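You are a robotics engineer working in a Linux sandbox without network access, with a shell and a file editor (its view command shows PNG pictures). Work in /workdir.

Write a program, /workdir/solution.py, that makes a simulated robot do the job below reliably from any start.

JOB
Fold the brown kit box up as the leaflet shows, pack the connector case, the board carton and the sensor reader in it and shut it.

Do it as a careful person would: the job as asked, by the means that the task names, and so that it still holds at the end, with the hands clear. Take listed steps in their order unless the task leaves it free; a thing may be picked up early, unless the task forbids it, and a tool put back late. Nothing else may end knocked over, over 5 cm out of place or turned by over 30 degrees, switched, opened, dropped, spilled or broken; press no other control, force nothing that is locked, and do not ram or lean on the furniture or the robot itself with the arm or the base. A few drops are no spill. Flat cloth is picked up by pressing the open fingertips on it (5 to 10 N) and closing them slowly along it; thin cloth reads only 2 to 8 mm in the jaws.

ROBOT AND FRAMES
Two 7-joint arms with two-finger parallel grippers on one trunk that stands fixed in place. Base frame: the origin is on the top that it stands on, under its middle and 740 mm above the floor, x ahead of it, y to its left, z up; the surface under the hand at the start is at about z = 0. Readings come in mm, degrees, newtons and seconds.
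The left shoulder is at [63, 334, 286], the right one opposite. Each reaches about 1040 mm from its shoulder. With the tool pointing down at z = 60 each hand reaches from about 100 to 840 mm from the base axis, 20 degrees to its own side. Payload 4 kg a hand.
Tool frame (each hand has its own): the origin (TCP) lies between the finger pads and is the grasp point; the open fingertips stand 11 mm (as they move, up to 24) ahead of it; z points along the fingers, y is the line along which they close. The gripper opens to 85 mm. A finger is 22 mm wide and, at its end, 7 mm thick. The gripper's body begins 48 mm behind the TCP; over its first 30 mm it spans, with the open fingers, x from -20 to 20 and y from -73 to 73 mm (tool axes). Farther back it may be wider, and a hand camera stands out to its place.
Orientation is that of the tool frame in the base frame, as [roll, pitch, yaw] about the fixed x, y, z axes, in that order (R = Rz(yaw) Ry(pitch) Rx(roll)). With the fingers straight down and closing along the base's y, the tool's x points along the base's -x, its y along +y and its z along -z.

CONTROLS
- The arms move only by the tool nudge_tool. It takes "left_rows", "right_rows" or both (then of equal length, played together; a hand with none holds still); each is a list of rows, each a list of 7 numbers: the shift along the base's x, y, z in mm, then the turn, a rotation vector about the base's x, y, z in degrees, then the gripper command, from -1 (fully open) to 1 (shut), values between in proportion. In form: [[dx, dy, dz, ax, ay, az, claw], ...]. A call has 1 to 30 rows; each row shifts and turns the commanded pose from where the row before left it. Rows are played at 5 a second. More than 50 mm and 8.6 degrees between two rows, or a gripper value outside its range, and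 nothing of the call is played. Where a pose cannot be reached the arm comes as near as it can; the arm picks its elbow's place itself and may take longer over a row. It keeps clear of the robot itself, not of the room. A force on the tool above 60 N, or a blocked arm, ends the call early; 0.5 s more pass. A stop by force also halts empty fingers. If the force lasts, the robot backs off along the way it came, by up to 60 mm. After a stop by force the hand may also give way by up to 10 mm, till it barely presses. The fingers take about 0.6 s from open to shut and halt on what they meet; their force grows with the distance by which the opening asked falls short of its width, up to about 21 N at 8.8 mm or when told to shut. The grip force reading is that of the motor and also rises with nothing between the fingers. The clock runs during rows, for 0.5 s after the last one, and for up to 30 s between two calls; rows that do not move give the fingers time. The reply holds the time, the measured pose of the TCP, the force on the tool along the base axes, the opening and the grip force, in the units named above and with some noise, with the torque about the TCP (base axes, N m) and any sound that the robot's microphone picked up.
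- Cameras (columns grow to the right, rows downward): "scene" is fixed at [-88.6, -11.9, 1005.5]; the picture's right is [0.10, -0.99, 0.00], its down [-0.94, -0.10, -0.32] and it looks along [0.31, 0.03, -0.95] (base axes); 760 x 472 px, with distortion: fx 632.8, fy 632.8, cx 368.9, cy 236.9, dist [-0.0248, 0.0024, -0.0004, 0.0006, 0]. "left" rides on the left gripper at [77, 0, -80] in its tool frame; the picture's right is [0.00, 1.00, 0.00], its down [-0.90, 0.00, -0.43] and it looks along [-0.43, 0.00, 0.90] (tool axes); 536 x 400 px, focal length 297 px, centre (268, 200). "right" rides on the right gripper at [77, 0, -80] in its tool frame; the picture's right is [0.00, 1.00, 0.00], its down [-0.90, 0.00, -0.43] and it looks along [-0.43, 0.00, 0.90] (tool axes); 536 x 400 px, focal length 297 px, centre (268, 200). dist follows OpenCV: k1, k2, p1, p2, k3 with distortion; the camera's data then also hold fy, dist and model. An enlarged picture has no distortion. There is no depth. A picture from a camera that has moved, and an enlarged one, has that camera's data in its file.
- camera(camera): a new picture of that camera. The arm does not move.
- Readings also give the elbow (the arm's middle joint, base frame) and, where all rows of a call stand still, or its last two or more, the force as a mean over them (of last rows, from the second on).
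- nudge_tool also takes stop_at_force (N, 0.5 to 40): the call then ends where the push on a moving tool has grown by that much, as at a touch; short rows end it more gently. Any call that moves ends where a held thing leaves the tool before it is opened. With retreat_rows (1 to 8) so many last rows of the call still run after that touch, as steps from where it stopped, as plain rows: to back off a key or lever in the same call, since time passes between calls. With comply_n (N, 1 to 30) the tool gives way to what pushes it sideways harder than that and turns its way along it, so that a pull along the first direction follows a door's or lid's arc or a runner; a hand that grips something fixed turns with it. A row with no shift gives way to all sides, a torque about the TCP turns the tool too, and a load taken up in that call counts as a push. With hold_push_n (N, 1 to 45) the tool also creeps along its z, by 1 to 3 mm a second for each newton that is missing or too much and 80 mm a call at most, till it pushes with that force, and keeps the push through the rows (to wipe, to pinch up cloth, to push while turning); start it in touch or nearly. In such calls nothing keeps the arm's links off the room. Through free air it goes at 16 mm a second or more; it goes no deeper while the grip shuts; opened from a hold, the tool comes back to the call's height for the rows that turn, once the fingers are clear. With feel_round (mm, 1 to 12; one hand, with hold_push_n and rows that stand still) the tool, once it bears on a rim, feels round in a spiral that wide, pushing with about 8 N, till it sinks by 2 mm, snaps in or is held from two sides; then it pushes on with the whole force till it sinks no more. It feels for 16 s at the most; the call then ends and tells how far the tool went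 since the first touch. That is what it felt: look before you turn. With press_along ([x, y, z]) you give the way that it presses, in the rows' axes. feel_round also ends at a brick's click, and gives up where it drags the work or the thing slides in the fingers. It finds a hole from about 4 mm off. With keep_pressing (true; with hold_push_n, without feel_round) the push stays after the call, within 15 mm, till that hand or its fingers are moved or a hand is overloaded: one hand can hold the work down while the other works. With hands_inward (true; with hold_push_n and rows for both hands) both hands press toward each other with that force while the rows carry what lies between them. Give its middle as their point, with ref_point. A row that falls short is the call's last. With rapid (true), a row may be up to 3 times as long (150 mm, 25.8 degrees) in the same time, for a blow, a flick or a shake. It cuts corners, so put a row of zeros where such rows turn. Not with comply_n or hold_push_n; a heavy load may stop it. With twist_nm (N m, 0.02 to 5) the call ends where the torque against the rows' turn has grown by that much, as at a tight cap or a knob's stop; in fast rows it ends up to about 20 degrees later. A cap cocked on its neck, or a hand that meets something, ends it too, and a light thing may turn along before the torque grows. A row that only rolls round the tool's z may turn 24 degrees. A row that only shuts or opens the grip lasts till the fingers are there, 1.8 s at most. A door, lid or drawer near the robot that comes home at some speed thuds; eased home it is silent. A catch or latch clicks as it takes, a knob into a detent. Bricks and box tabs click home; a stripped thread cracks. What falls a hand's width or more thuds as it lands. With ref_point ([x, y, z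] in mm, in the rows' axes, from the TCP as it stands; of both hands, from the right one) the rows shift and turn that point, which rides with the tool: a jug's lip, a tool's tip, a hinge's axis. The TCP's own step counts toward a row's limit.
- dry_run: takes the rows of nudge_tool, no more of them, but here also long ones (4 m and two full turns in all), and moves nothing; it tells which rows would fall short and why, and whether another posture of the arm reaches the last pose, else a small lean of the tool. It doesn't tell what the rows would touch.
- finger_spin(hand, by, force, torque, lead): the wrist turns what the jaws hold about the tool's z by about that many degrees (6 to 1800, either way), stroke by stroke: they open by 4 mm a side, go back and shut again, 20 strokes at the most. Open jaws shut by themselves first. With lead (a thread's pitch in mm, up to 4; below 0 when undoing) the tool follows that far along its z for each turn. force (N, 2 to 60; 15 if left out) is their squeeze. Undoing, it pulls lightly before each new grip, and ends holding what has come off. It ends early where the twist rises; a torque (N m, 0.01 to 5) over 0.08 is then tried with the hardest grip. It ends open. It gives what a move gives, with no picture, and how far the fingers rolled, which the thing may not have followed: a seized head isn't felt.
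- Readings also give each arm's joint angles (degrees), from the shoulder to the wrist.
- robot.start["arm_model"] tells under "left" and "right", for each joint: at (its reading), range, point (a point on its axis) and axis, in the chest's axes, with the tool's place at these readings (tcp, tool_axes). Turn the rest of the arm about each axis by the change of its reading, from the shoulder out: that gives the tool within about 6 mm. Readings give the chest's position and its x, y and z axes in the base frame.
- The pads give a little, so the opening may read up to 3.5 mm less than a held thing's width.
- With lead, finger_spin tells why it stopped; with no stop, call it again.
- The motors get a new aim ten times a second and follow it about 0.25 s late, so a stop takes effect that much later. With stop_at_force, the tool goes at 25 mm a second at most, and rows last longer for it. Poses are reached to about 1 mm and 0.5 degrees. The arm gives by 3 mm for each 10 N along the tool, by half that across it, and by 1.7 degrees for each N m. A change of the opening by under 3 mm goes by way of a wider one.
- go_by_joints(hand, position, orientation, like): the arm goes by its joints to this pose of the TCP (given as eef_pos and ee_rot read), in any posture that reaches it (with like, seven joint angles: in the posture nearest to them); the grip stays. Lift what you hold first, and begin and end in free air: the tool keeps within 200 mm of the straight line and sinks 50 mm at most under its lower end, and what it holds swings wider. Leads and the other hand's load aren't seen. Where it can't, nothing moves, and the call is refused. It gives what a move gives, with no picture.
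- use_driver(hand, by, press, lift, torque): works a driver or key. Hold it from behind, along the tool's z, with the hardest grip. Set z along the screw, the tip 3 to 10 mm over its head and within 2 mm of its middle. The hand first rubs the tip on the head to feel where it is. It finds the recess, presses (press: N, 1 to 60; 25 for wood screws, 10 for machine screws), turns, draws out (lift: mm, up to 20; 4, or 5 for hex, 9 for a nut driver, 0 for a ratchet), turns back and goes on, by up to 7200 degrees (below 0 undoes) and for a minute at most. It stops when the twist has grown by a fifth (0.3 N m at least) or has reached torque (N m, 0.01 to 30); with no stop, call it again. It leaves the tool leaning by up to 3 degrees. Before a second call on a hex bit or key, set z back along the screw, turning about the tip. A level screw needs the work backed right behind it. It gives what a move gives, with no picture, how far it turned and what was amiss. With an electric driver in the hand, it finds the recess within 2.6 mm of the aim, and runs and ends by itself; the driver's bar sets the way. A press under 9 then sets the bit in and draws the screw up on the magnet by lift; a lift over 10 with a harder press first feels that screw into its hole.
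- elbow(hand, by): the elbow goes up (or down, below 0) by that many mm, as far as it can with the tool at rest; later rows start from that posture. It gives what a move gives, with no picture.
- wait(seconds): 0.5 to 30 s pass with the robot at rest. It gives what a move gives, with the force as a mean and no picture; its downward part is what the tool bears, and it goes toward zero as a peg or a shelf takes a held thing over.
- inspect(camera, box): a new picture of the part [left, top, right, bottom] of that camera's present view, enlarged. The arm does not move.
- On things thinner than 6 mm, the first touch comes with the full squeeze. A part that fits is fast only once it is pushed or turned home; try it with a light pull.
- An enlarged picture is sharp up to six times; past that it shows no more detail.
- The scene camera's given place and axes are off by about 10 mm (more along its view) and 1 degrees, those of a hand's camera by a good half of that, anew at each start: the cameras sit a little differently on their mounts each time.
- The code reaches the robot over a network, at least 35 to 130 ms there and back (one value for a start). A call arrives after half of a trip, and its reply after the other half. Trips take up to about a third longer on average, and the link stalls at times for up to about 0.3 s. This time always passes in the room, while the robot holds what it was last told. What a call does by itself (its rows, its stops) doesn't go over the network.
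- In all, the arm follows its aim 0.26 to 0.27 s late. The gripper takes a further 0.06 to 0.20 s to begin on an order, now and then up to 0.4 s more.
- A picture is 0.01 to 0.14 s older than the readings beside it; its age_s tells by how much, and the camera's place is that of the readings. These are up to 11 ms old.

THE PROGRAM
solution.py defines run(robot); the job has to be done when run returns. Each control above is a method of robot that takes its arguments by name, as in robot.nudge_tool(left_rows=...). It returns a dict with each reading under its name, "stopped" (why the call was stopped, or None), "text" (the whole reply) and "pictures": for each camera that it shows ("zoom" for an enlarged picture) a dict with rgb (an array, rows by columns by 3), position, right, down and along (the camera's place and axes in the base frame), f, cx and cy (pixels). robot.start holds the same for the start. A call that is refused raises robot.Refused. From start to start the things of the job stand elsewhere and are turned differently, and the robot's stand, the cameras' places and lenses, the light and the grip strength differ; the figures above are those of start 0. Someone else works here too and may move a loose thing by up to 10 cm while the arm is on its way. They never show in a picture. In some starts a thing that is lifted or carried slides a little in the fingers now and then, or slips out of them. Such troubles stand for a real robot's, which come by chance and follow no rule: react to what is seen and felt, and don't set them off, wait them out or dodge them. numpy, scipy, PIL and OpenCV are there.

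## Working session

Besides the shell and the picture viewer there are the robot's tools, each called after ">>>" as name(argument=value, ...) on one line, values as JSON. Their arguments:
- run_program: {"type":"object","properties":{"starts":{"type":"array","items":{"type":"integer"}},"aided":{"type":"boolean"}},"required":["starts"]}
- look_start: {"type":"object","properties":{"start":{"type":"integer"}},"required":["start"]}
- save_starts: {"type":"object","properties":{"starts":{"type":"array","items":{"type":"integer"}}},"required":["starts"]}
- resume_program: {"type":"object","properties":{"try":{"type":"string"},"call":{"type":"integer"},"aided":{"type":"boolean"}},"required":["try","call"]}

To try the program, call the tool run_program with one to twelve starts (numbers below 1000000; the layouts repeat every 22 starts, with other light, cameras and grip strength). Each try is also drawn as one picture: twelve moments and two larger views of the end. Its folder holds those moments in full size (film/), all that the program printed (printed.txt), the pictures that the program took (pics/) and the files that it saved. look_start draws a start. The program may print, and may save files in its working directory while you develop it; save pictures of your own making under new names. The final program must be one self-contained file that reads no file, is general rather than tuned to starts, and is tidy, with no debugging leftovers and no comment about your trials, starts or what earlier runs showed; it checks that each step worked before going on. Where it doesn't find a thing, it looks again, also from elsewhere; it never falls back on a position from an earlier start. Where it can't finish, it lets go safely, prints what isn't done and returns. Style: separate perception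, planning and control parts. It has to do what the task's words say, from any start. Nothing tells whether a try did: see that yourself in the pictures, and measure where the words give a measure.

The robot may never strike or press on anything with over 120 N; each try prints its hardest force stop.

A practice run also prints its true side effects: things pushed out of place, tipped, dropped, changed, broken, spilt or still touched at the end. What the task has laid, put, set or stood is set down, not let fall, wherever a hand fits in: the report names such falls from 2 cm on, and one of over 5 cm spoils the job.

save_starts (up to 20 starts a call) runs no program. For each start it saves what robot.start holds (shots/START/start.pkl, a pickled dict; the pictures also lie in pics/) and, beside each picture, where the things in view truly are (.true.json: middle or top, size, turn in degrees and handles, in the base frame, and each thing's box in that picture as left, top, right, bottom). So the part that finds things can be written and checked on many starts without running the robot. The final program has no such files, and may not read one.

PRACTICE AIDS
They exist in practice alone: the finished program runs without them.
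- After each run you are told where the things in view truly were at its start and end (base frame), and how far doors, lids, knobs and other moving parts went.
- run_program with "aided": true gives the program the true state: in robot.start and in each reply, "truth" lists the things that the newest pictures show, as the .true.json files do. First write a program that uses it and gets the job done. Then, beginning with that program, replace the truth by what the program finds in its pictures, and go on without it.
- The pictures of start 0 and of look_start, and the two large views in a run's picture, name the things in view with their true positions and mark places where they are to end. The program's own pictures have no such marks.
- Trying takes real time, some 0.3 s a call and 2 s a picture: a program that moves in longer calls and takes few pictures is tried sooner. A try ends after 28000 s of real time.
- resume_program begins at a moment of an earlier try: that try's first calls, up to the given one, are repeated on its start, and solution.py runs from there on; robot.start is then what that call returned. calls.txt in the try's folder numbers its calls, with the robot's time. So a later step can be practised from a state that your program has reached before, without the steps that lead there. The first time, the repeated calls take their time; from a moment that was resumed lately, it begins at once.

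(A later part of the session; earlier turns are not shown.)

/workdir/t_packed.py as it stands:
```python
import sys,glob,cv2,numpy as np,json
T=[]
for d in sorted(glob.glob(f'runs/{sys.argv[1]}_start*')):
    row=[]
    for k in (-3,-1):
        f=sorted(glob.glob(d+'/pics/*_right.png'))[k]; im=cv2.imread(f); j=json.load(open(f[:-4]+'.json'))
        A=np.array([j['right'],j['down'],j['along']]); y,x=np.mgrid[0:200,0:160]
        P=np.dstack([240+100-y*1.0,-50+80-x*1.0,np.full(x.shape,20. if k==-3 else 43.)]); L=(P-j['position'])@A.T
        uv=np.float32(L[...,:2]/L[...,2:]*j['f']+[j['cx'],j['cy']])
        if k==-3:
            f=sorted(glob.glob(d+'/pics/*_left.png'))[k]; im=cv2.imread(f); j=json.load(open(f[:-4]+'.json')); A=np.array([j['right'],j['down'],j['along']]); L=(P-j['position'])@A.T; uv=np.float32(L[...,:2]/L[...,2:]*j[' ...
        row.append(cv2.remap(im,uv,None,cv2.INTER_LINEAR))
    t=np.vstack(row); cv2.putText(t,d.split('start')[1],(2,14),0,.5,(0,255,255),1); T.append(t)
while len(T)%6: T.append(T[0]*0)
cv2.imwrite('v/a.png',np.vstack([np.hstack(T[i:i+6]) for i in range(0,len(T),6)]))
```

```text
truly, at the start (base frame, mm): brown kit box middle [146.0, 130.0, 2.0], turned -116.0 degrees; connector case middle [254.0, 303.0, 9.0], turned 160.0 degrees; brown kit box inside top [147.0, 129.0, 3.0], turned -116.0 degrees; board carton middle [348.0, 370.0, 9.0], turned 163.0 degrees; sensor reader middle [286.0, -95.0, 9.0], turned 136.0 degrees; box leaflet middle [483.0, 94.0, 133.0], turned -80.0 degrees; brown kit box lid flap middle [338.0, 37.0, 2.0], turned to 0.0 degrees (shut 90.0, open 0.0); brown kit box lid middle [278.0, 66.0, 2.0], turned to -0.0 degrees (shut 90.0, open 0.0); brown kit box left lid wing middle [318.0, 143.0, 2.0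], turned to 0.0 degrees (shut 90.0, open 0.0); brown kit box right lid wing middle [243.0, -12.0, 2.0], turned to 0.0 degrees (shut 90.0, open 0.0); brown kit box back wall middle [214.0, 97.0, 2.0], turned to -0.0 degrees (shut 90.0, open 0.0); brown kit box left back ear middle [255.0, 184.0, 2.0], turned to 0.0 degrees (shut 90.0, open 0.0); brown kit box right back ear middle [172.0, 11.0, 2.0], turned to 0.0 degrees (shut 90.0, open 0.0); brown kit box left side middle [187.0, 217.0, 2.0], turned to 0.0 degrees (shut 90.0, open 0.0); hub hood middle [245.0, 825.0, 40.0], turned -90.0 degrees; brown kit box right side middle [104.0, 43.0, 2.0], turned to 0.0 degrees (shut 90.0, open 0.0)
truly, at the end (base frame, mm): brown kit box middle [238.0, -53.0, 2.0], turned -1.0 degrees; brown kit box inside top [238.0, -51.0, 3.0], turned -1.0 degrees; brown kit box wall top middle [237.0, -107.0, 41.0], turned to 88.1 degrees (shut 90.0, open 0.0); brown kit box lid flap middle [237.0, -98.0, 29.0], turned to 87.2 degrees (shut 90.0, open 0.0); brown kit box back wall middle [238.0, 5.0, 21.0], turned to 86.5 degrees (shut 90.0, open 0.0); brown kit box front wall middle [237.0, -110.0, 21.0], turned to 89.2 degrees (shut 90.0, open 0.0); brown kit box inner wall middle [237.0, -103.0, 22.0], turned to 90.8 degrees (shut 90.0, open 0.0); brown kit box lid middle [238.0, -46.0, 42.0], turned to 91.6 degrees (shut 90.0, open 0.0); brown kit box right back ear middle [293.0, 0.0, 21.0], turned to 89.2 degrees (shut 90.0, open 0.0); brown kit box right front ear middle [290.0, -107.0, 21.0], turned to 89.5 degrees (shut 90.0, open 0.0); brown kit box left lid wing middle [165.0, -48.0, 28.0], turned to 86.9 degrees (shut 90.0, open 0.0); brown kit box right lid wing middle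 [310.0, -50.0, 28.0], turned to 86.9 degrees (shut 90.0, open 0.0); brown kit box left side middle [161.0, -52.0, 21.0], turned to 89.0 degrees (shut 90.0, open 0.0); brown kit box right side middle [314.0, -54.0, 21.0], turned to 89.1 degrees (shut 90.0, open 0.0); box leaflet middle [492.0, 92.0, 133.0], turned -81.0 degrees
truly, parts that move: brown kit box lid flap turns from 90 (shut) to 0 (open) degrees: 0 at the start, 0 to 106.2 on the way, 87.2 at the end; brown kit box lid turns from 90 (shut) to 0 (open) degrees: -0 at the start, -0 to 91.6 on the way, 91.6 at the end; brown kit box left lid wing turns from 90 (shut) to 0 (open) degrees: 0 at the start, 0 to 162.4 on the way, 86.9 at the end; brown kit box right lid wing turns from 90 (shut) to 0 (open) degrees: 0 at the start, -0.1 to 163.5 on the way, 86.9 at the end; brown kit box back wall turns from 90 (shut) to 0 (open) degrees: -0 at the start, -0.1 to 90.7 on the way, 86.5 at the end; brown kit box left back ear turns from 90 (shut) to 0 (open) degrees: 0 at the start, -77.7 to 156.6 on the way, 89.2 at the end; brown kit box right back ear turns from 90 (shut) to 0 (open) degrees: 0 at the start, -78.3 to 157.1 on the way, 89.2 at the end; brown kit box left side turns from 90 (shut) to 0 (open) degrees: 0 at the start, 0 to 160.5 on the way, 89 at the end
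The box is folded, packed and shut.

start 195: the program ran to its end; ended at 961 s after 497 calls; force stops 0; side effects: none; picture: runs/107_start195/film.png
truly, at the start (base frame, mm): brown kit box middle [140.0, -18.0, 2.0], turned -93.0 degrees; connector case middle [161.0, 313.0, 9.0], turned 82.0 degrees; brown kit box inside top [142.0, -18.0, 3.0], turned -93.0 degrees; board carton middle [168.0, 188.0, 9.0], turned -129.0 degrees; sensor reader middle [245.0, -329.0, 9.0], turned 17.0 degrees; box leaflet middle [482.0, -37.0, 133.0], turned -98.0 degrees; brown kit box lid flap middle [354.0, -29.0, 2.0], turned to 0.0 degrees (shut 90.0, open 0.0); brown kit box right lid wing middle [285.0, -112.0, 2.0], turned to 0.0 degrees (shut 90.0, open 0.0); brown kit box lid middle [287.0, -26.0, 2.0], turned to -0.0 degrees (shut 90.0, open 0.0); brown kit box right back ear middle [211.0, -118.0, 2.0], turned to 0.0 degrees (shut 90.0, open 0.0); brown kit box left lid wing middle [294.0, 60.0, 2.0], turned to 0.0 degrees (shut 90.0, open 0.0); brown kit box back wall middle [216.0, -22.0, 2.0], turned to -0.0 degrees (shut 90.0, open 0.0); brown kit box left back ear middle [220.0, 74.0, 2.0], turned to 0.0 degrees (shut 90.0, open 0.0); brown kit box right side middle [135.0, -114.0, 2.0], turned to 0.0 degrees (shut 90.0, open 0.0)
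truly, at the end (base frame, mm): brown kit box middle [242.0, -52.0, 2.0], turned 0.0 degrees; brown kit box inside top [242.0, -50.0, 3.0], turned 0.0 degrees; brown kit box wall top middle [242.0, -105.0, 41.0], turned to 89.2 degrees (shut 90.0, open 0.0); brown kit box lid flap middle [242.0, -97.0, 30.0], turned to 87.8 degrees (shut 90.0, open 0.0); brown kit box back wall middle [242.0, 6.0, 21.0], turned to 86.4 degrees (shut 90.0, open 0.0); brown kit box front wall middle [242.0, -109.0, 21.0], turned to 89.2 degrees (shut 90.0, open 0.0); brown kit box inner wall middle [242.0, -102.0, 21.0], turned to 89.8 degrees (shut 90.0, open 0.0); brown kit box lid middle [242.0, -44.0, 43.0], turned to 90.7 degrees (shut 90.0, open 0.0); brown kit box right front ear middle [294.0, -105.0, 21.0], turned to 89.5 degrees (shut 90.0, open 0.0); brown kit box right back ear middle [297.0, 1.0, 21.0], turned to 89.2 degrees (shut 90.0, open 0.0); brown kit box left lid wing middle [170.0, -47.0, 29.0], turned to 88.1 degrees (shut 90.0, open 0.0); brown kit box right lid wing middle [315.0, -48.0, 29.0], turned to 86.9 degrees (shut 90.0, open 0.0); brown kit box right side middle [319.0, -52.0, 21.0], turned to 89.2 degrees (shut 90.0, open 0.0); brown kit box left side middle [165.0, -52.0, 21.0], turned to 89.0 degrees (shut 90.0, open 0.0); box leaflet middle [482.0, -37.0, 133.0], turned -98.0 degrees
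truly, parts that move: brown kit box lid flap turns from 90 (shut) to 0 (open) degrees: 0 at the start, 0 to 108.4 on the way, 87.8 at the end; brown kit box right lid wing turns from 90 (shut) to 0 (open) degrees: 0 at the start, 0 to 162.6 on the way, 86.9 at the end; brown kit box lid turns from 90 (shut) to 0 (open) degrees: -0 at the start, -0.1 to 90.7 on the way, 90.7 at the end; brown kit box right back ear turns from 90 (shut) to 0 (open) degrees: 0 at the start, -77 to 158.7 on the way, 89.2 at the end; brown kit box left lid wing turns from 90 (shut) to 0 (open) degrees: 0 at the start, 0 to 163.6 on the way, 88.1 at the end; brown kit box back wall turns from 90 (shut) to 0 (open) degrees: -0 at the start, -0.2 to 90.7 on the way, 86.4 at the end; brown kit box left back ear turns from 90 (shut) to 0 (open) degrees: 0 at the start, -78 to 154.5 on the way, 89.2 at the end; brown kit box right side turns from 90 (shut) to 0 (open) degrees: 0 at the start, 0 to 160.4 on the way, 89.2 at the end
A motion failed: the edge slipped off the finger
The box is folded, packed and shut.

start 196: the program ran to its end; ended at 976 s after 493 calls; force stops 0; side effects: none; picture: runs/107_start196/film.png
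truly, at the start (base frame, mm): brown kit box middle [147.0, 22.0, 2.0], turned -103.0 degrees; connector case middle [313.0, 151.0, 9.0], turned 88.0 degrees; brown kit box inside top [149.0, 22.0, 3.0], turned -103.0 degrees; board carton middle [247.0, 246.0, 9.0], turned 127.0 degrees; sensor reader middle [178.0, -184.0, 9.0], turned 16.0 degrees; box leaflet middle [487.0, 43.0, 133.0], turned -91.0 degrees; brown kit box lid flap middle [356.0, -24.0, 2.0], turned to 0.0 degrees (shut 90.0, open 0.0); brown kit box lid middle [291.0, -10.0, 2.0], turned to -0.0 degrees (shut 90.0, open 0.0); brown kit box right lid wing middle [275.0, -94.0, 2.0], turned to 0.0 degrees (shut 90.0, open 0.0); brown kit box left lid wing middle [312.0, 73.0, 2.0], turned to 0.0 degrees (shut 90.0, open 0.0); brown kit box back wall middle [222.0, 6.0, 2.0], turned to -0.0 degrees (shut 90.0, open 0.0); brown kit box right back ear middle [200.0, -88.0, 2.0], turned to 0.0 degrees (shut 90.0, open 0.0); brown kit box left back ear middle [242.0, 99.0, 2.0], turned to 0.0 degrees (shut 90.0, open 0.0); brown kit box right side middle [126.0, -72.0, 2.0], turned to 0.0 degrees (shut 90.0, open 0.0); brown kit box left side middle [168.0, 116.0, 2.0], turned to 0.0 degrees (shut 90.0, open 0.0)
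truly, at the end (base frame, mm): brown kit box middle [237.0, -50.0, 2.0], turned -1.0 degrees; brown kit box inside top [237.0, -48.0, 3.0], turned -1.0 degrees; brown kit box wall top middle [237.0, -103.0, 41.0], turned to 90.1 degrees (shut 90.0, open 0.0); brown kit box lid flap middle [237.0, -95.0, 30.0], turned to 87.6 degrees (shut 90.0, open 0.0); brown kit box back wall middle [238.0, 8.0, 21.0], turned to 86.5 degrees (shut 90.0, open 0.0); brown kit box front wall middle [237.0, -106.0, 21.0], turned to 89.2 degrees (shut 90.0, open 0.0); brown kit box inner wall middle [237.0, -99.0, 21.0], turned to 88.8 degrees (shut 90.0, open 0.0); brown kit box lid middle [238.0, -42.0, 43.0], turned to 91.0 degrees (shut 90.0, open 0.0); brown kit box right front ear middle [289.0, -104.0, 21.0], turned to 89.5 degrees (shut 90.0, open 0.0); brown kit box right back ear middle [293.0, 3.0, 21.0], turned to 89.2 degrees (shut 90.0, open 0.0); brown kit box left lid wing middle [166.0, -44.0, 29.0], turned to 91.2 degrees (shut 90.0, open 0.0); brown kit box right lid wing middle [310.0, -46.0, 29.0], turned to 89.1 degrees (shut 90.0, open 0.0); brown kit box right side middle [314.0, -51.0, 21.0], turned to 89.1 degrees (shut 90.0, open 0.0); brown kit box left side middle [161.0, -49.0, 21.0], turned to 89.1 degrees (shut 90.0, open 0.0); box leaflet middle [487.0, 43.0, 133.0], turned -91.0 degrees
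truly, parts that move: brown kit box lid flap turns from 90 (shut) to 0 (open) degrees: 0 at the start, 0 to 110.2 on the way, 87.6 at the end; brown kit box lid turns from 90 (shut) to 0 (open) degrees: -0 at the start, -0 to 91 on the way, 91 at the end; brown kit box right lid wing turns from 90 (shut) to 0 (open) degrees: 0 at the start, 0 to 164.8 on the way, 89.1 at the end; brown kit box left lid wing turns from 90 (shut) to 0 (open) degrees: 0 at the start, 0 to 165.5 on the way, 91.2 at the end; brown kit box back wall turns from 90 (shut) to 0 (open) degrees: -0 at the start, -0.1 to 90.7 on the way, 86.5 at the end; brown kit box right back ear turns from 90 (shut) to 0 (open) degrees: 0 at the start, -76.8 to 154.1 on the way, 89.2 at the end; brown kit box left back ear turns from 90 (shut) to 0 (open) degrees: 0 at the start, -77.8 to 154.8 on the way, 89.2 at the end; brown kit box right side turns from 90 (shut) to 0 (open) degrees: 0 at the start, 0 to 160.4 on the way, 89.1 at the end
The box is folded, packed and shut.

start 197: the program ran to its end; ended at 934 s after 473 calls; force stops 0; side effects: none; picture: runs/107_start197/film.png
truly, at the start (base frame, mm): brown kit box middle [151.0, 26.0, 2.0], turned -108.0 degrees; connector case middle [208.0, 262.0, 9.0], turned -3.0 degrees; brown kit box inside top [153.0, 25.0, 3.0], turned -108.0 degrees; board carton middle [322.0, 240.0, 9.0], turned 1.0 degrees; sensor reader middle [128.0, -153.0, 9.0], turned 111.0 degrees; box leaflet middle [481.0, -58.0, 133.0], turned -90.0 degrees; brown kit box lid flap middle [355.0, -41.0, 2.0], turned to 0.0 degrees (shut 90.0, open 0.0); brown kit box lid middle [291.0, -20.0, 2.0], turned to -0.0 degrees (shut 90.0, open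 0.0); brown kit box left lid wing middle [320.0, 61.0, 2.0], turned to 0.0 degrees (shut 90.0, open 0.0); brown kit box right lid wing middle [267.0, -102.0, 2.0], turned to 0.0 degrees (shut 90.0, open 0.0); brown kit box back wall middle [224.0, 2.0, 2.0], turned to -0.0 degrees (shut 90.0, open 0.0); brown kit box left back ear middle [253.0, 94.0, 2.0], turned to 0.0 degrees (shut 90.0, open 0.0); brown kit box right back ear middle [193.0, -89.0, 2.0], turned to 0.0 degrees (shut 90.0, open 0.0); brown kit box left side middle [181.0, 117.0, 2.0], turned to 0.0 degrees (shut 90.0, open 0.0); brown kit box right side middle [122.0, -66.0, 2.0], turned to 0.0 degrees (shut 90.0, open 0.0); hub hood middle [245.0, 725.0, 40.0], turned -90.0 degrees
truly, at the end (base frame, mm): brown kit box middle [244.0, -51.0, 2.0], turned -1.0 degrees; brown kit box inside top [244.0, -49.0, 3.0], turned -1.0 degrees; brown kit box wall top middle [243.0, -105.0, 41.0], turned to 88.4 degrees (shut 90.0, open 0.0); brown kit box lid flap middle [243.0, -96.0, 30.0], turned to 87.6 degrees (shut 90.0, open 0.0); brown kit box front wall middle [243.0, -108.0, 21.0], turned to 89.2 degrees (shut 90.0, open 0.0); brown kit box back wall middle [244.0, 7.0, 21.0], turned to 86.5 degrees (shut 90.0, open 0.0); brown kit box inner wall middle [243.0, -101.0, 22.0], turned to 90.5 degrees (shut 90.0, open 0.0); brown kit box lid middle [244.0, -44.0, 43.0], turned to 91.1 degrees (shut 90.0, open 0.0); brown kit box right front ear middle [296.0, -105.0, 21.0], turned to 89.5 degrees (shut 90.0, open 0.0); brown kit box right back ear middle [299.0, 2.0, 21.0], turned to 89.2 degrees (shut 90.0, open 0.0); brown kit box left lid wing middle [171.0, -46.0, 29.0], turned to 88.2 degrees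 (shut 90.0, open 0.0); brown kit box right lid wing middle [316.0, -48.0, 29.0], turned to 87.6 degrees (shut 90.0, open 0.0); brown kit box right side middle [321.0, -52.0, 21.0], turned to 88.9 degrees (shut 90.0, open 0.0); brown kit box left side middle [167.0, -50.0, 21.0], turned to 88.9 degrees (shut 90.0, open 0.0); box leaflet middle [481.0, -58.0, 133.0], turned -90.0 degrees
truly, parts that move: brown kit box lid flap turns from 90 (shut) to 0 (open) degrees: 0 at the start, 0 to 108.9 on the way, 87.6 at the end; brown kit box lid turns from 90 (shut) to 0 (open) degrees: -0 at the start, -0.1 to 91.1 on the way, 91.1 at the end; brown kit box left lid wing turns from 90 (shut) to 0 (open) degrees: 0 at the start, 0 to 163.5 on the way, 88.2 at the end; brown kit box right lid wing turns from 90 (shut) to 0 (open) degrees: 0 at the start, -0.1 to 165.3 on the way, 87.6 at the end; brown kit box back wall turns from 90 (shut) to 0 (open) degrees: -0 at the start, -0.2 to 90.7 on the way, 86.5 at the end; brown kit box left back ear turns from 90 (shut) to 0 (open) degrees: 0 at the start, -78.8 to 153.9 on the way, 89.2 at the end; brown kit box right back ear turns from 90 (shut) to 0 (open) degrees: 0 at the start, -77.1 to 155.2 on the way, 89.2 at the end; brown kit box left side turns from 90 (shut) to 0 (open) degrees: 0 at the start, 0 to 160.9 on the way, 88.9 at the end
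The box is folded, packed and shut.
```

```bash
cd /workdir && ls && wc -l fin/*.py solution.py && cat runs/107_start190/printed.txt && tail -40 runs/107_start190/calls.txt | cut -c1-200
```

```text
cal052.pkl
chk.py
data.py
dev
dev_bak_051
dry.sh
ed.py
ex.sh
exp
exr.sh
fake.py
fin
fin_ctx11
fin_ctx12a
fin_ctx12b
fin_ctx13a
fin_ctx13b
fin_ctx14a
fin_ctx14b
fin_ctx16a
fin_ctx16b
fin_ctx8
geo0.py
last.sh
lay.py
meanblank.npy
mk.sh
mkexp.sh
mkfin.sh
mktuck.py
mont.py
off.py
old
pics
roll.py
runs
s_ear.py
s_ear2.py
s_lid.py
search.py
sec.sh
shots
solution.py
start0
sum.sh
t1.py
t2.py
t3.py
t4.py
t5.py
t5b.py
t6.py
t7.py
t8.py
t9.py
t_145.py
t_alias.py
t_alias2.py
t_begin.py
t_cache.py
t_calls.py
t_carry.py
t_cross.py
t_draw.py
t_end.py
t_find.py
t_item.py
t_items3.py
t_leaf.py
t_look.py
t_look2.py
t_look3.py
t_look4.py
t_moved.py
t_moved2.py
t_packed.py
t_pat.py
t_reach.py
t_rel.py
t_scan.py
t_scan2.py
t_search.py
t_start.py
t_tab.py
t_tpl.py
t_trap.py
t_try.py
t_where.py
t_wing.py
unaided.py
v
vis.py
   178 fin/a_geom.py
   508 fin/b_see.py
   253 fin/c_arm.py
   234 fin/d_plan.py
   164 fin/e_rig.py
   415 fin/f_skills.py
   252 fin/g_job.py
    97 fin/x_dev.py
    10 fin/y_aided.py
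    21 fin/y_log.py
  2004 solution.py
  4136 total
A motion failed: the sensor reader is not where it was
A motion failed: the edge slipped off the finger
Stopped: not found: sensor reader. Not done: pack the sensor reader; shut the lid and tuck its flap in.
514 1071.7 s go_by_joints
515 1077.4 s go_by_joints
516 1078.5 s nudge_tool
517 1078.6 s camera
518 1078.8 s camera
519 1084.2 s go_by_joints
520 1089.5 s go_by_joints
521 1090.6 s nudge_tool
522 1090.8 s camera
523 1090.9 s camera
524 1107.8 s go_by_joints
525 1117.5 s go_by_joints
526 1118.6 s nudge_tool
527 1118.8 s camera
528 1118.9 s camera
529 1124.4 s go_by_joints
530 1130.2 s go_by_joints
531 1131.2 s nudge_tool
532 1131.3 s camera
533 1131.5 s camera
534 1136.9 s go_by_joints
535 1142.3 s go_by_joints
536 1143.4 s nudge_tool
537 1143.5 s camera
538 1143.7 s camera
539 1161.5 s go_by_joints
540 1169.4 s go_by_joints
541 1170.4 s nudge_tool
542 1170.6 s camera
543 1170.7 s camera
544 1176.6 s go_by_joints
545 1182.3 s go_by_joints
546 1183.4 s nudge_tool
547 1183.5 s camera
548 1183.7 s camera
549 1189.1 s go_by_joints
550 1194.5 s go_by_joints
551 1195.6 s nudge_tool
552 1195.7 s camera
553 1195.9 s camera
```

```bash
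cd /workdir && cat fin/g_job.py
```

```text
# --------------------------------------------------------------------------
# The job
# --------------------------------------------------------------------------

OPEN_AIR = {LEFT: ((240, 170, 290), (400, 700, 400)), RIGHT: ((240, -120, 290), (290, 60, 400))}  # from, to
SURVEY_PLACES = [((250, 170), (250, -110)), ((260, 300), (260, -10)), ((220, 90), (220, -200))]  # of the two hands
SURVEY_TURNS = [((180, 180), 8), ((-90, 90), 0), ((0, 0), 0)]  # the camera side of each hand, and their lean
BASE_MIDDLE, LID_MIDDLE = (0, 0, 0), (0, 120, 0)
# With its back wall creased, the empty box can rest on either side of that crease.
ON_ITS_BASE = [{"base": 0, "back wall": wall, "lid": lid}
               for wall, lid in ((45.5, 0), (43, 0), (40.5, 0), (39, 7), (33, 7), (34, 14), (28, 11), (27, 22))]
ON_ITS_LID = [{"base": tilt, "back wall": 0, "lid": 0} for tilt in (35, 38.5, 42)]

# least: the angles that show it done; outcomes: how the card may stand after it; hidden: no picture can show all of it
Fold = namedtuple("Fold", "what skill arguments place target least outcomes hidden", defaults=[False])


def wall_folds():
    for side in SIDES:
        name = f"{side} side"
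        yield Fold(f"fold up the {name}", Folder.crease, [name], FOLDING_PLACE, BASE_MIDDLE, {name: 82},
                   [{name: 87, f"{side} front ear": -39, f"{side} back ear": -39}])
    for name in EARS:
        yield Fold(f"fold in the {name}", Folder.ear, [name], FOLDING_PLACE, BASE_MIDDLE, {name: 73},
                   [{name: 82, PANELS[name].parent: 80}])
    for side in SIDES:
        name = f"{side} side"
        yield Fold(f"stand the {name} upright", Folder.stand, [name], FOLDING_PLACE, BASE_MIDDLE, {name: 83},
                   [{name: 87}])
    rolled, *sprung = (dict(zip(ROOF, angles)) for angles in ((89, 90, 89), (51, 57, 33), (36, 1, 1), (60, 27, 16)))
    held = {f"{side} {part}": 89 for side in SIDES for part in ("side", "front ear")}
    yield Fold("roll the front wall over the ears", Folder.roll_front, [], FOLDING_PLACE, BASE_MIDDLE,
               {"front wall": 83}, [{**rolled, **held}] + sprung, hidden=True)


def lid_folds():
    yield Fold("raise the back wall", Folder.back_wall, [], PACKING_PLACE, LID_MIDDLE, {"back wall": 25}, ON_ITS_BASE)
    for name, least, rest in (("near wing", 84, 88), ("far wing", 84, 88), ("flap", 38, 55)):
        yield Fold(f"fold the lid's {name}", Folder.crease, [name], PACKING_PLACE, LID_MIDDLE, {name: least},
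                   [{**lying, name: rest} for lying in ON_ITS_BASE + ON_ITS_LID] + ON_ITS_LID)
    yield Fold("set the box back on its base", Folder.drag, [PACKING_PLACE], PACKING_PLACE, BASE_MIDDLE,
               {"back wall": 20}, ON_ITS_BASE)


SHUT = Fold("shut the lid and tuck its flap in", Folder.shut, [], PACKING_PLACE, BASE_MIDDLE,
            {"back wall": 80, "lid": 85}, [{"back wall": 87, "lid": 93, "flap": 86}]
            + [{"back wall": 49, "lid": sprung, "flap": 53} for sprung in (18, 27, 36, 45, 54)])


class Job:
    def __init__(self, robot):
        self.room, self.sight = Room(robot.start), Sight()
        self.rig = Rig(robot, self.room)
        self.failed_grips, self.alarms = [], 0

    def stages(self):
        """What there is to do, in its order."""
        def folding(folds):
            return [(fold.what, functools.partial(self.fold, fold)) for fold in folds]
        return ([("find the things", self.begin), ("make room for the folding", self.line_up)]
                + folding(wall_folds()) + folding(lid_folds())
                + [(f"pack the {name}", functools.partial(self.pack, name)) for name in ITEMS] + folding([SHUT]))

    def attempt(self, motion, *arguments):
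        """Tell whether a motion went as planned; if not, the hands are let free."""
        try:
            motion(*arguments)
        except Fault as fault:
            print("A motion failed:", fault)
            self.rig.withdraw()
            return False
        return True

    # Looking

    def views(self, hands):
        return self.sight.adjusted([self.rig.view(hand) for hand in hands])

    def begin(self):
        self.attempt(self.rig.go, {hand: pose._replace(p=np.clip(pose.p, *OPEN_AIR[hand]))
                                   for hand, pose in self.rig.aim.items()})
        views = self.survey()
        leaflet = find_leaflet(views)
        self.room.leaflet = Frame(*leaflet.world((-3, 0, 0))[:2], leaflet.yaw)
        self.room.bench_end = find_bench_end(views) or self.room.bench_end

    def survey(self, outcomes=()):
        """Look over the bench from above, and from other places too till everything is found."""
        rig, sight, views = self.rig, self.sight, []
        missing = ["box"]
        for places in SURVEY_PLACES:
            for cams, lean in SURVEY_TURNS:
                poses = {hand: Pose(np.array([*place, 290.0]), tool_axes(cam, (lean, 0)), FULL_OPENING)
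                         for hand, place, cam in zip(HANDS, places, cams)}
                self.attempt(rig.fly, poses, 0, 260)
                views += [rig.view(hand) for hand in HANDS]
            if sight.find_box(sight.adjusted(views), outcomes):
                self.room.box = Shape(sight.box, sight.angles).points
                missing = sight.follow_items(views)
                if not missing:
                    return views
        raise Fault(f"not found: {', '.join(missing)}")

    def look(self, box, target, outcomes=()):
        """Look with both hands at a point of the box, which should be in that frame; search for what is not seen."""
        rig, sight = self.rig, self.sight
        self.room.box = np.vstack([Shape(box, angles).points for angles in sight.guesses(outcomes)])
        self.attempt(rig.fly, {hand: lookout(self.room, hand, rig.aim[hand], box.world(target)) for hand in HANDS})
        views = self.views(HANDS)
        if not sight.follow_box(views, outcomes, box) or sight.follow_items(views):
            self.survey(outcomes)
        self.room.box = Shape(sight.box, sight.angles).points

    def confirm(self, hands):
        """A glance from close by; shadows can mislead it, so it may stop a fold only twice."""
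        if self.alarms < 2 and self.sight.has_moved(self.views(hands)):
            self.alarms += 1
            raise Fault("the box is not where it was")

    def folder(self):
        return Folder(self.rig, self.sight.box, self.sight.angles, self.confirm)

    # The items

    def obstacles(self, name):
        sight = self.sight
        return np.vstack([box_spheres(sight.box, sight.angles)]
                         + [item_spheres(each, frame) for each, frame in sight.items.items() if each != name])

    def pick_and_place(self, name, grip, stages):
        """Take a last look at an item from just above it, move it, and see where it has come to lie."""
        rig, sight, start = self.rig, self.sight, stages[0].frame
        rig.go({grip.hand: raised(holding(grip, stages[0], approach_opening(grip)), 24)}, 25, 1, stop_at_force=12)
        seen, likeness = sight.measure_item(self.views([grip.hand]), name, start.centre)
        if likeness < (0.33 if grip.shift else 0.48) or not alike(seen, start, 10, 10):
            raise Fault(f"the {name} is not where it was")
        seen = Frame(*seen.centre[:2], start.yaw + wrap(seen.yaw - start.yaw, 180))
        move_item(rig, grip, [stage._replace(frame=seen) for stage in stages[:2]] + stages[2:])
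        sight.items[name] = stages[-1].frame
        sight.follow_item(self.views([grip.hand]), name)
        if sight.items[name] is None:
            raise Fault(f"the {name} is not where it was put")

    def carry(self, name, goals, hands, cams, shifts=CENTRED):
        """Try to move an item to one of the goals; tell whether there was a way."""
        sight = self.sight
        start = Stage(sight.items[name], sight.floor(sight.items[name].centre))
        for _ in range(8):
            options = grip_options(self.room, name, start, goals, hands, cams, shifts, self.failed_grips)
            plan = plan_move(self.room, name, start, options, sight.box, self.obstacles(name))
            if plan is None:
                break
            grip, stages = plan
            above, idle = raised(holding(grip, start, approach_opening(grip)), 70), other(grip.hand)
            if not self.attempt(self.rig.fly, {grip.hand: above, idle: RESTS[idle]}, grip.spare):
                self.failed_grips.append(grip)
                continue
            if not self.attempt(self.pick_and_place, name, grip, stages):
                self.failed_grips.append(grip)
                sight.items[name] = None
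                self.survey()
            return True
        return False

    def draw_out(self, name):
        """Take an item out of a corner by whatever part of it can be reached."""
        places = [Stage(place, 0.0) for place in free_nearby(name, self.sight.items[name], self.obstacles(name))]
        return self.carry(name, places, HANDS, BY_SIDES + BY_ENDS, ANYWHERE)

    def park(self, name, way=(), own_side=False):
        frame = self.sight.items[name]
        hands = [nearer_hand(frame)] if own_side else HANDS
        free = free_parking(self.room, name, FOLDING_PLACE, way, self.obstacles(name))
        places = [Stage(place, 0.0) for place in free
                  if nearer_hand(place) in hands and not alike(place, frame, 15, 15)]
        return self.carry(name, places, hands, BY_SIDES + BY_ENDS)

    def line_up(self):
        """While the blank is flat, lay the items where they are easy to pack from, the farthest first."""
        sight = self.sight
        for name in 2 * sorted(ITEMS, key=lambda name: -np.linalg.norm(sight.items[name].centre)):
            if not any(alike(sight.items[name], place, 30, 90) for place in PARKING[:3]):
                self.park(name, [sight.box] + plan_carry(self.room, sight.box, FOLDING_PLACE).frames, own_side=True)

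    def clear(self, way=()):
        """Move the items that lie where the blank or the fingers have to go."""
        for _ in range(8):
            hindering = [name for name, frame in self.sight.items.items() if name not in self.sight.packed()
                         and any(spare_room(FOLDING_PLACE, way, p) < 6 for p in item_points(name, frame, 0, 6)[::3])]
            if not hindering:
                return
            if not (any(self.park(name, way) for name in hindering) or any(map(self.draw_out, hindering))):
                break
        raise Fault("an item is in the way")

    def pack(self, name):
        sight = self.sight
        for _ in range(8):
            if name in sight.packed():
                return
            self.bring(PACKING_PLACE)
            goal, cams = slot(sight.box, name, sight.packed())
            if not (self.carry(name, [goal], HANDS, cams) or self.park(name) or self.draw_out(name)):
                raise Fault(f"the {name} is out of reach")
            self.look(sight.box, BASE_MIDDLE)
        if name not in sight.packed():
            raise Fault(f"the {name} is not in the box")

    # The box

    def bring(self, place):
        """Slide the box to a working place: by its wings while they are flat, later by its front wall."""
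        sight = self.sight
        for _ in range(5):
            if sight.box.apart(place, 100) < 14:
                return
            if sight.angles["front wall"] > 83:
                moved = self.attempt(self.folder().drag, place)
            else:
                self.clear([sight.box] + plan_carry(self.room, sight.box, place).frames)
                moved = self.attempt(self.folder().slide, plan_carry(self.room, sight.box, place))
            self.look(place if moved else sight.box, (0, 45, 0), ON_ITS_BASE if sight.angles["base"] else [])
        raise Fault("the box cannot be brought to where both hands reach it")

    def fold(self, fold):
        """Use a skill till the pictures show it done; each repeat makes a little less do."""
        sight, self.alarms = self.sight, 0
        for repeats in range(6):
            self.bring(fold.place)
            self.clear()
            felt_right = self.attempt(fold.skill, self.folder(), *fold.arguments)
            self.look(sight.box, fold.target, fold.outcomes)
            leeway = 2 * np.clip(repeats - self.alarms, 0, 4)
            looks_right = all(sight.angles[name] >= least - leeway for name, least in fold.least.items())
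            if looks_right and (felt_right or not fold.hidden or leeway > 2):
                return
        raise Fault("the card does not stay where it should")


def run(robot):
    job = Job(robot)
    stages = job.stages()
    for k, (_, stage) in enumerate(stages):
        try:
            stage()
        except (Fault, ValueError) as fault:
            job.rig.withdraw()
            print(f"Stopped: {fault}. Not done: {'; '.join(what for what, _ in stages[k:])}.")
            return
    print("The box is folded, packed and shut.")
```

```bash
cd /workdir && python3 t_packed.py 107; ls runs/107_start190/ runs/107_start190/pics | tail -50
```

```text
528_left.json
528_left.png
534_left.json
534_left.png
535_right.json
535_right.png
540_right.json
540_right.png
555_right.json
555_right.png
560_left.json
560_left.png
561_right.json
561_right.png
566_left.json
566_left.png
567_right.json
567_right.png
571_left.json
571_left.png
572_right.json
572_right.png
576_left.json
576_left.png
577_right.json
577_right.png
582_left.json
582_left.png
583_right.json
583_right.png
587_left.json
587_left.png
588_right.json
588_right.png
592_left.json
592_left.png
593_right.json
593_right.png
598_left.json
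598_left.png
599_right.json
599_right.png
603_left.json
603_left.png
604_right.json
604_right.png
608_left.json
608_left.png
609_right.json
609_right.png
```

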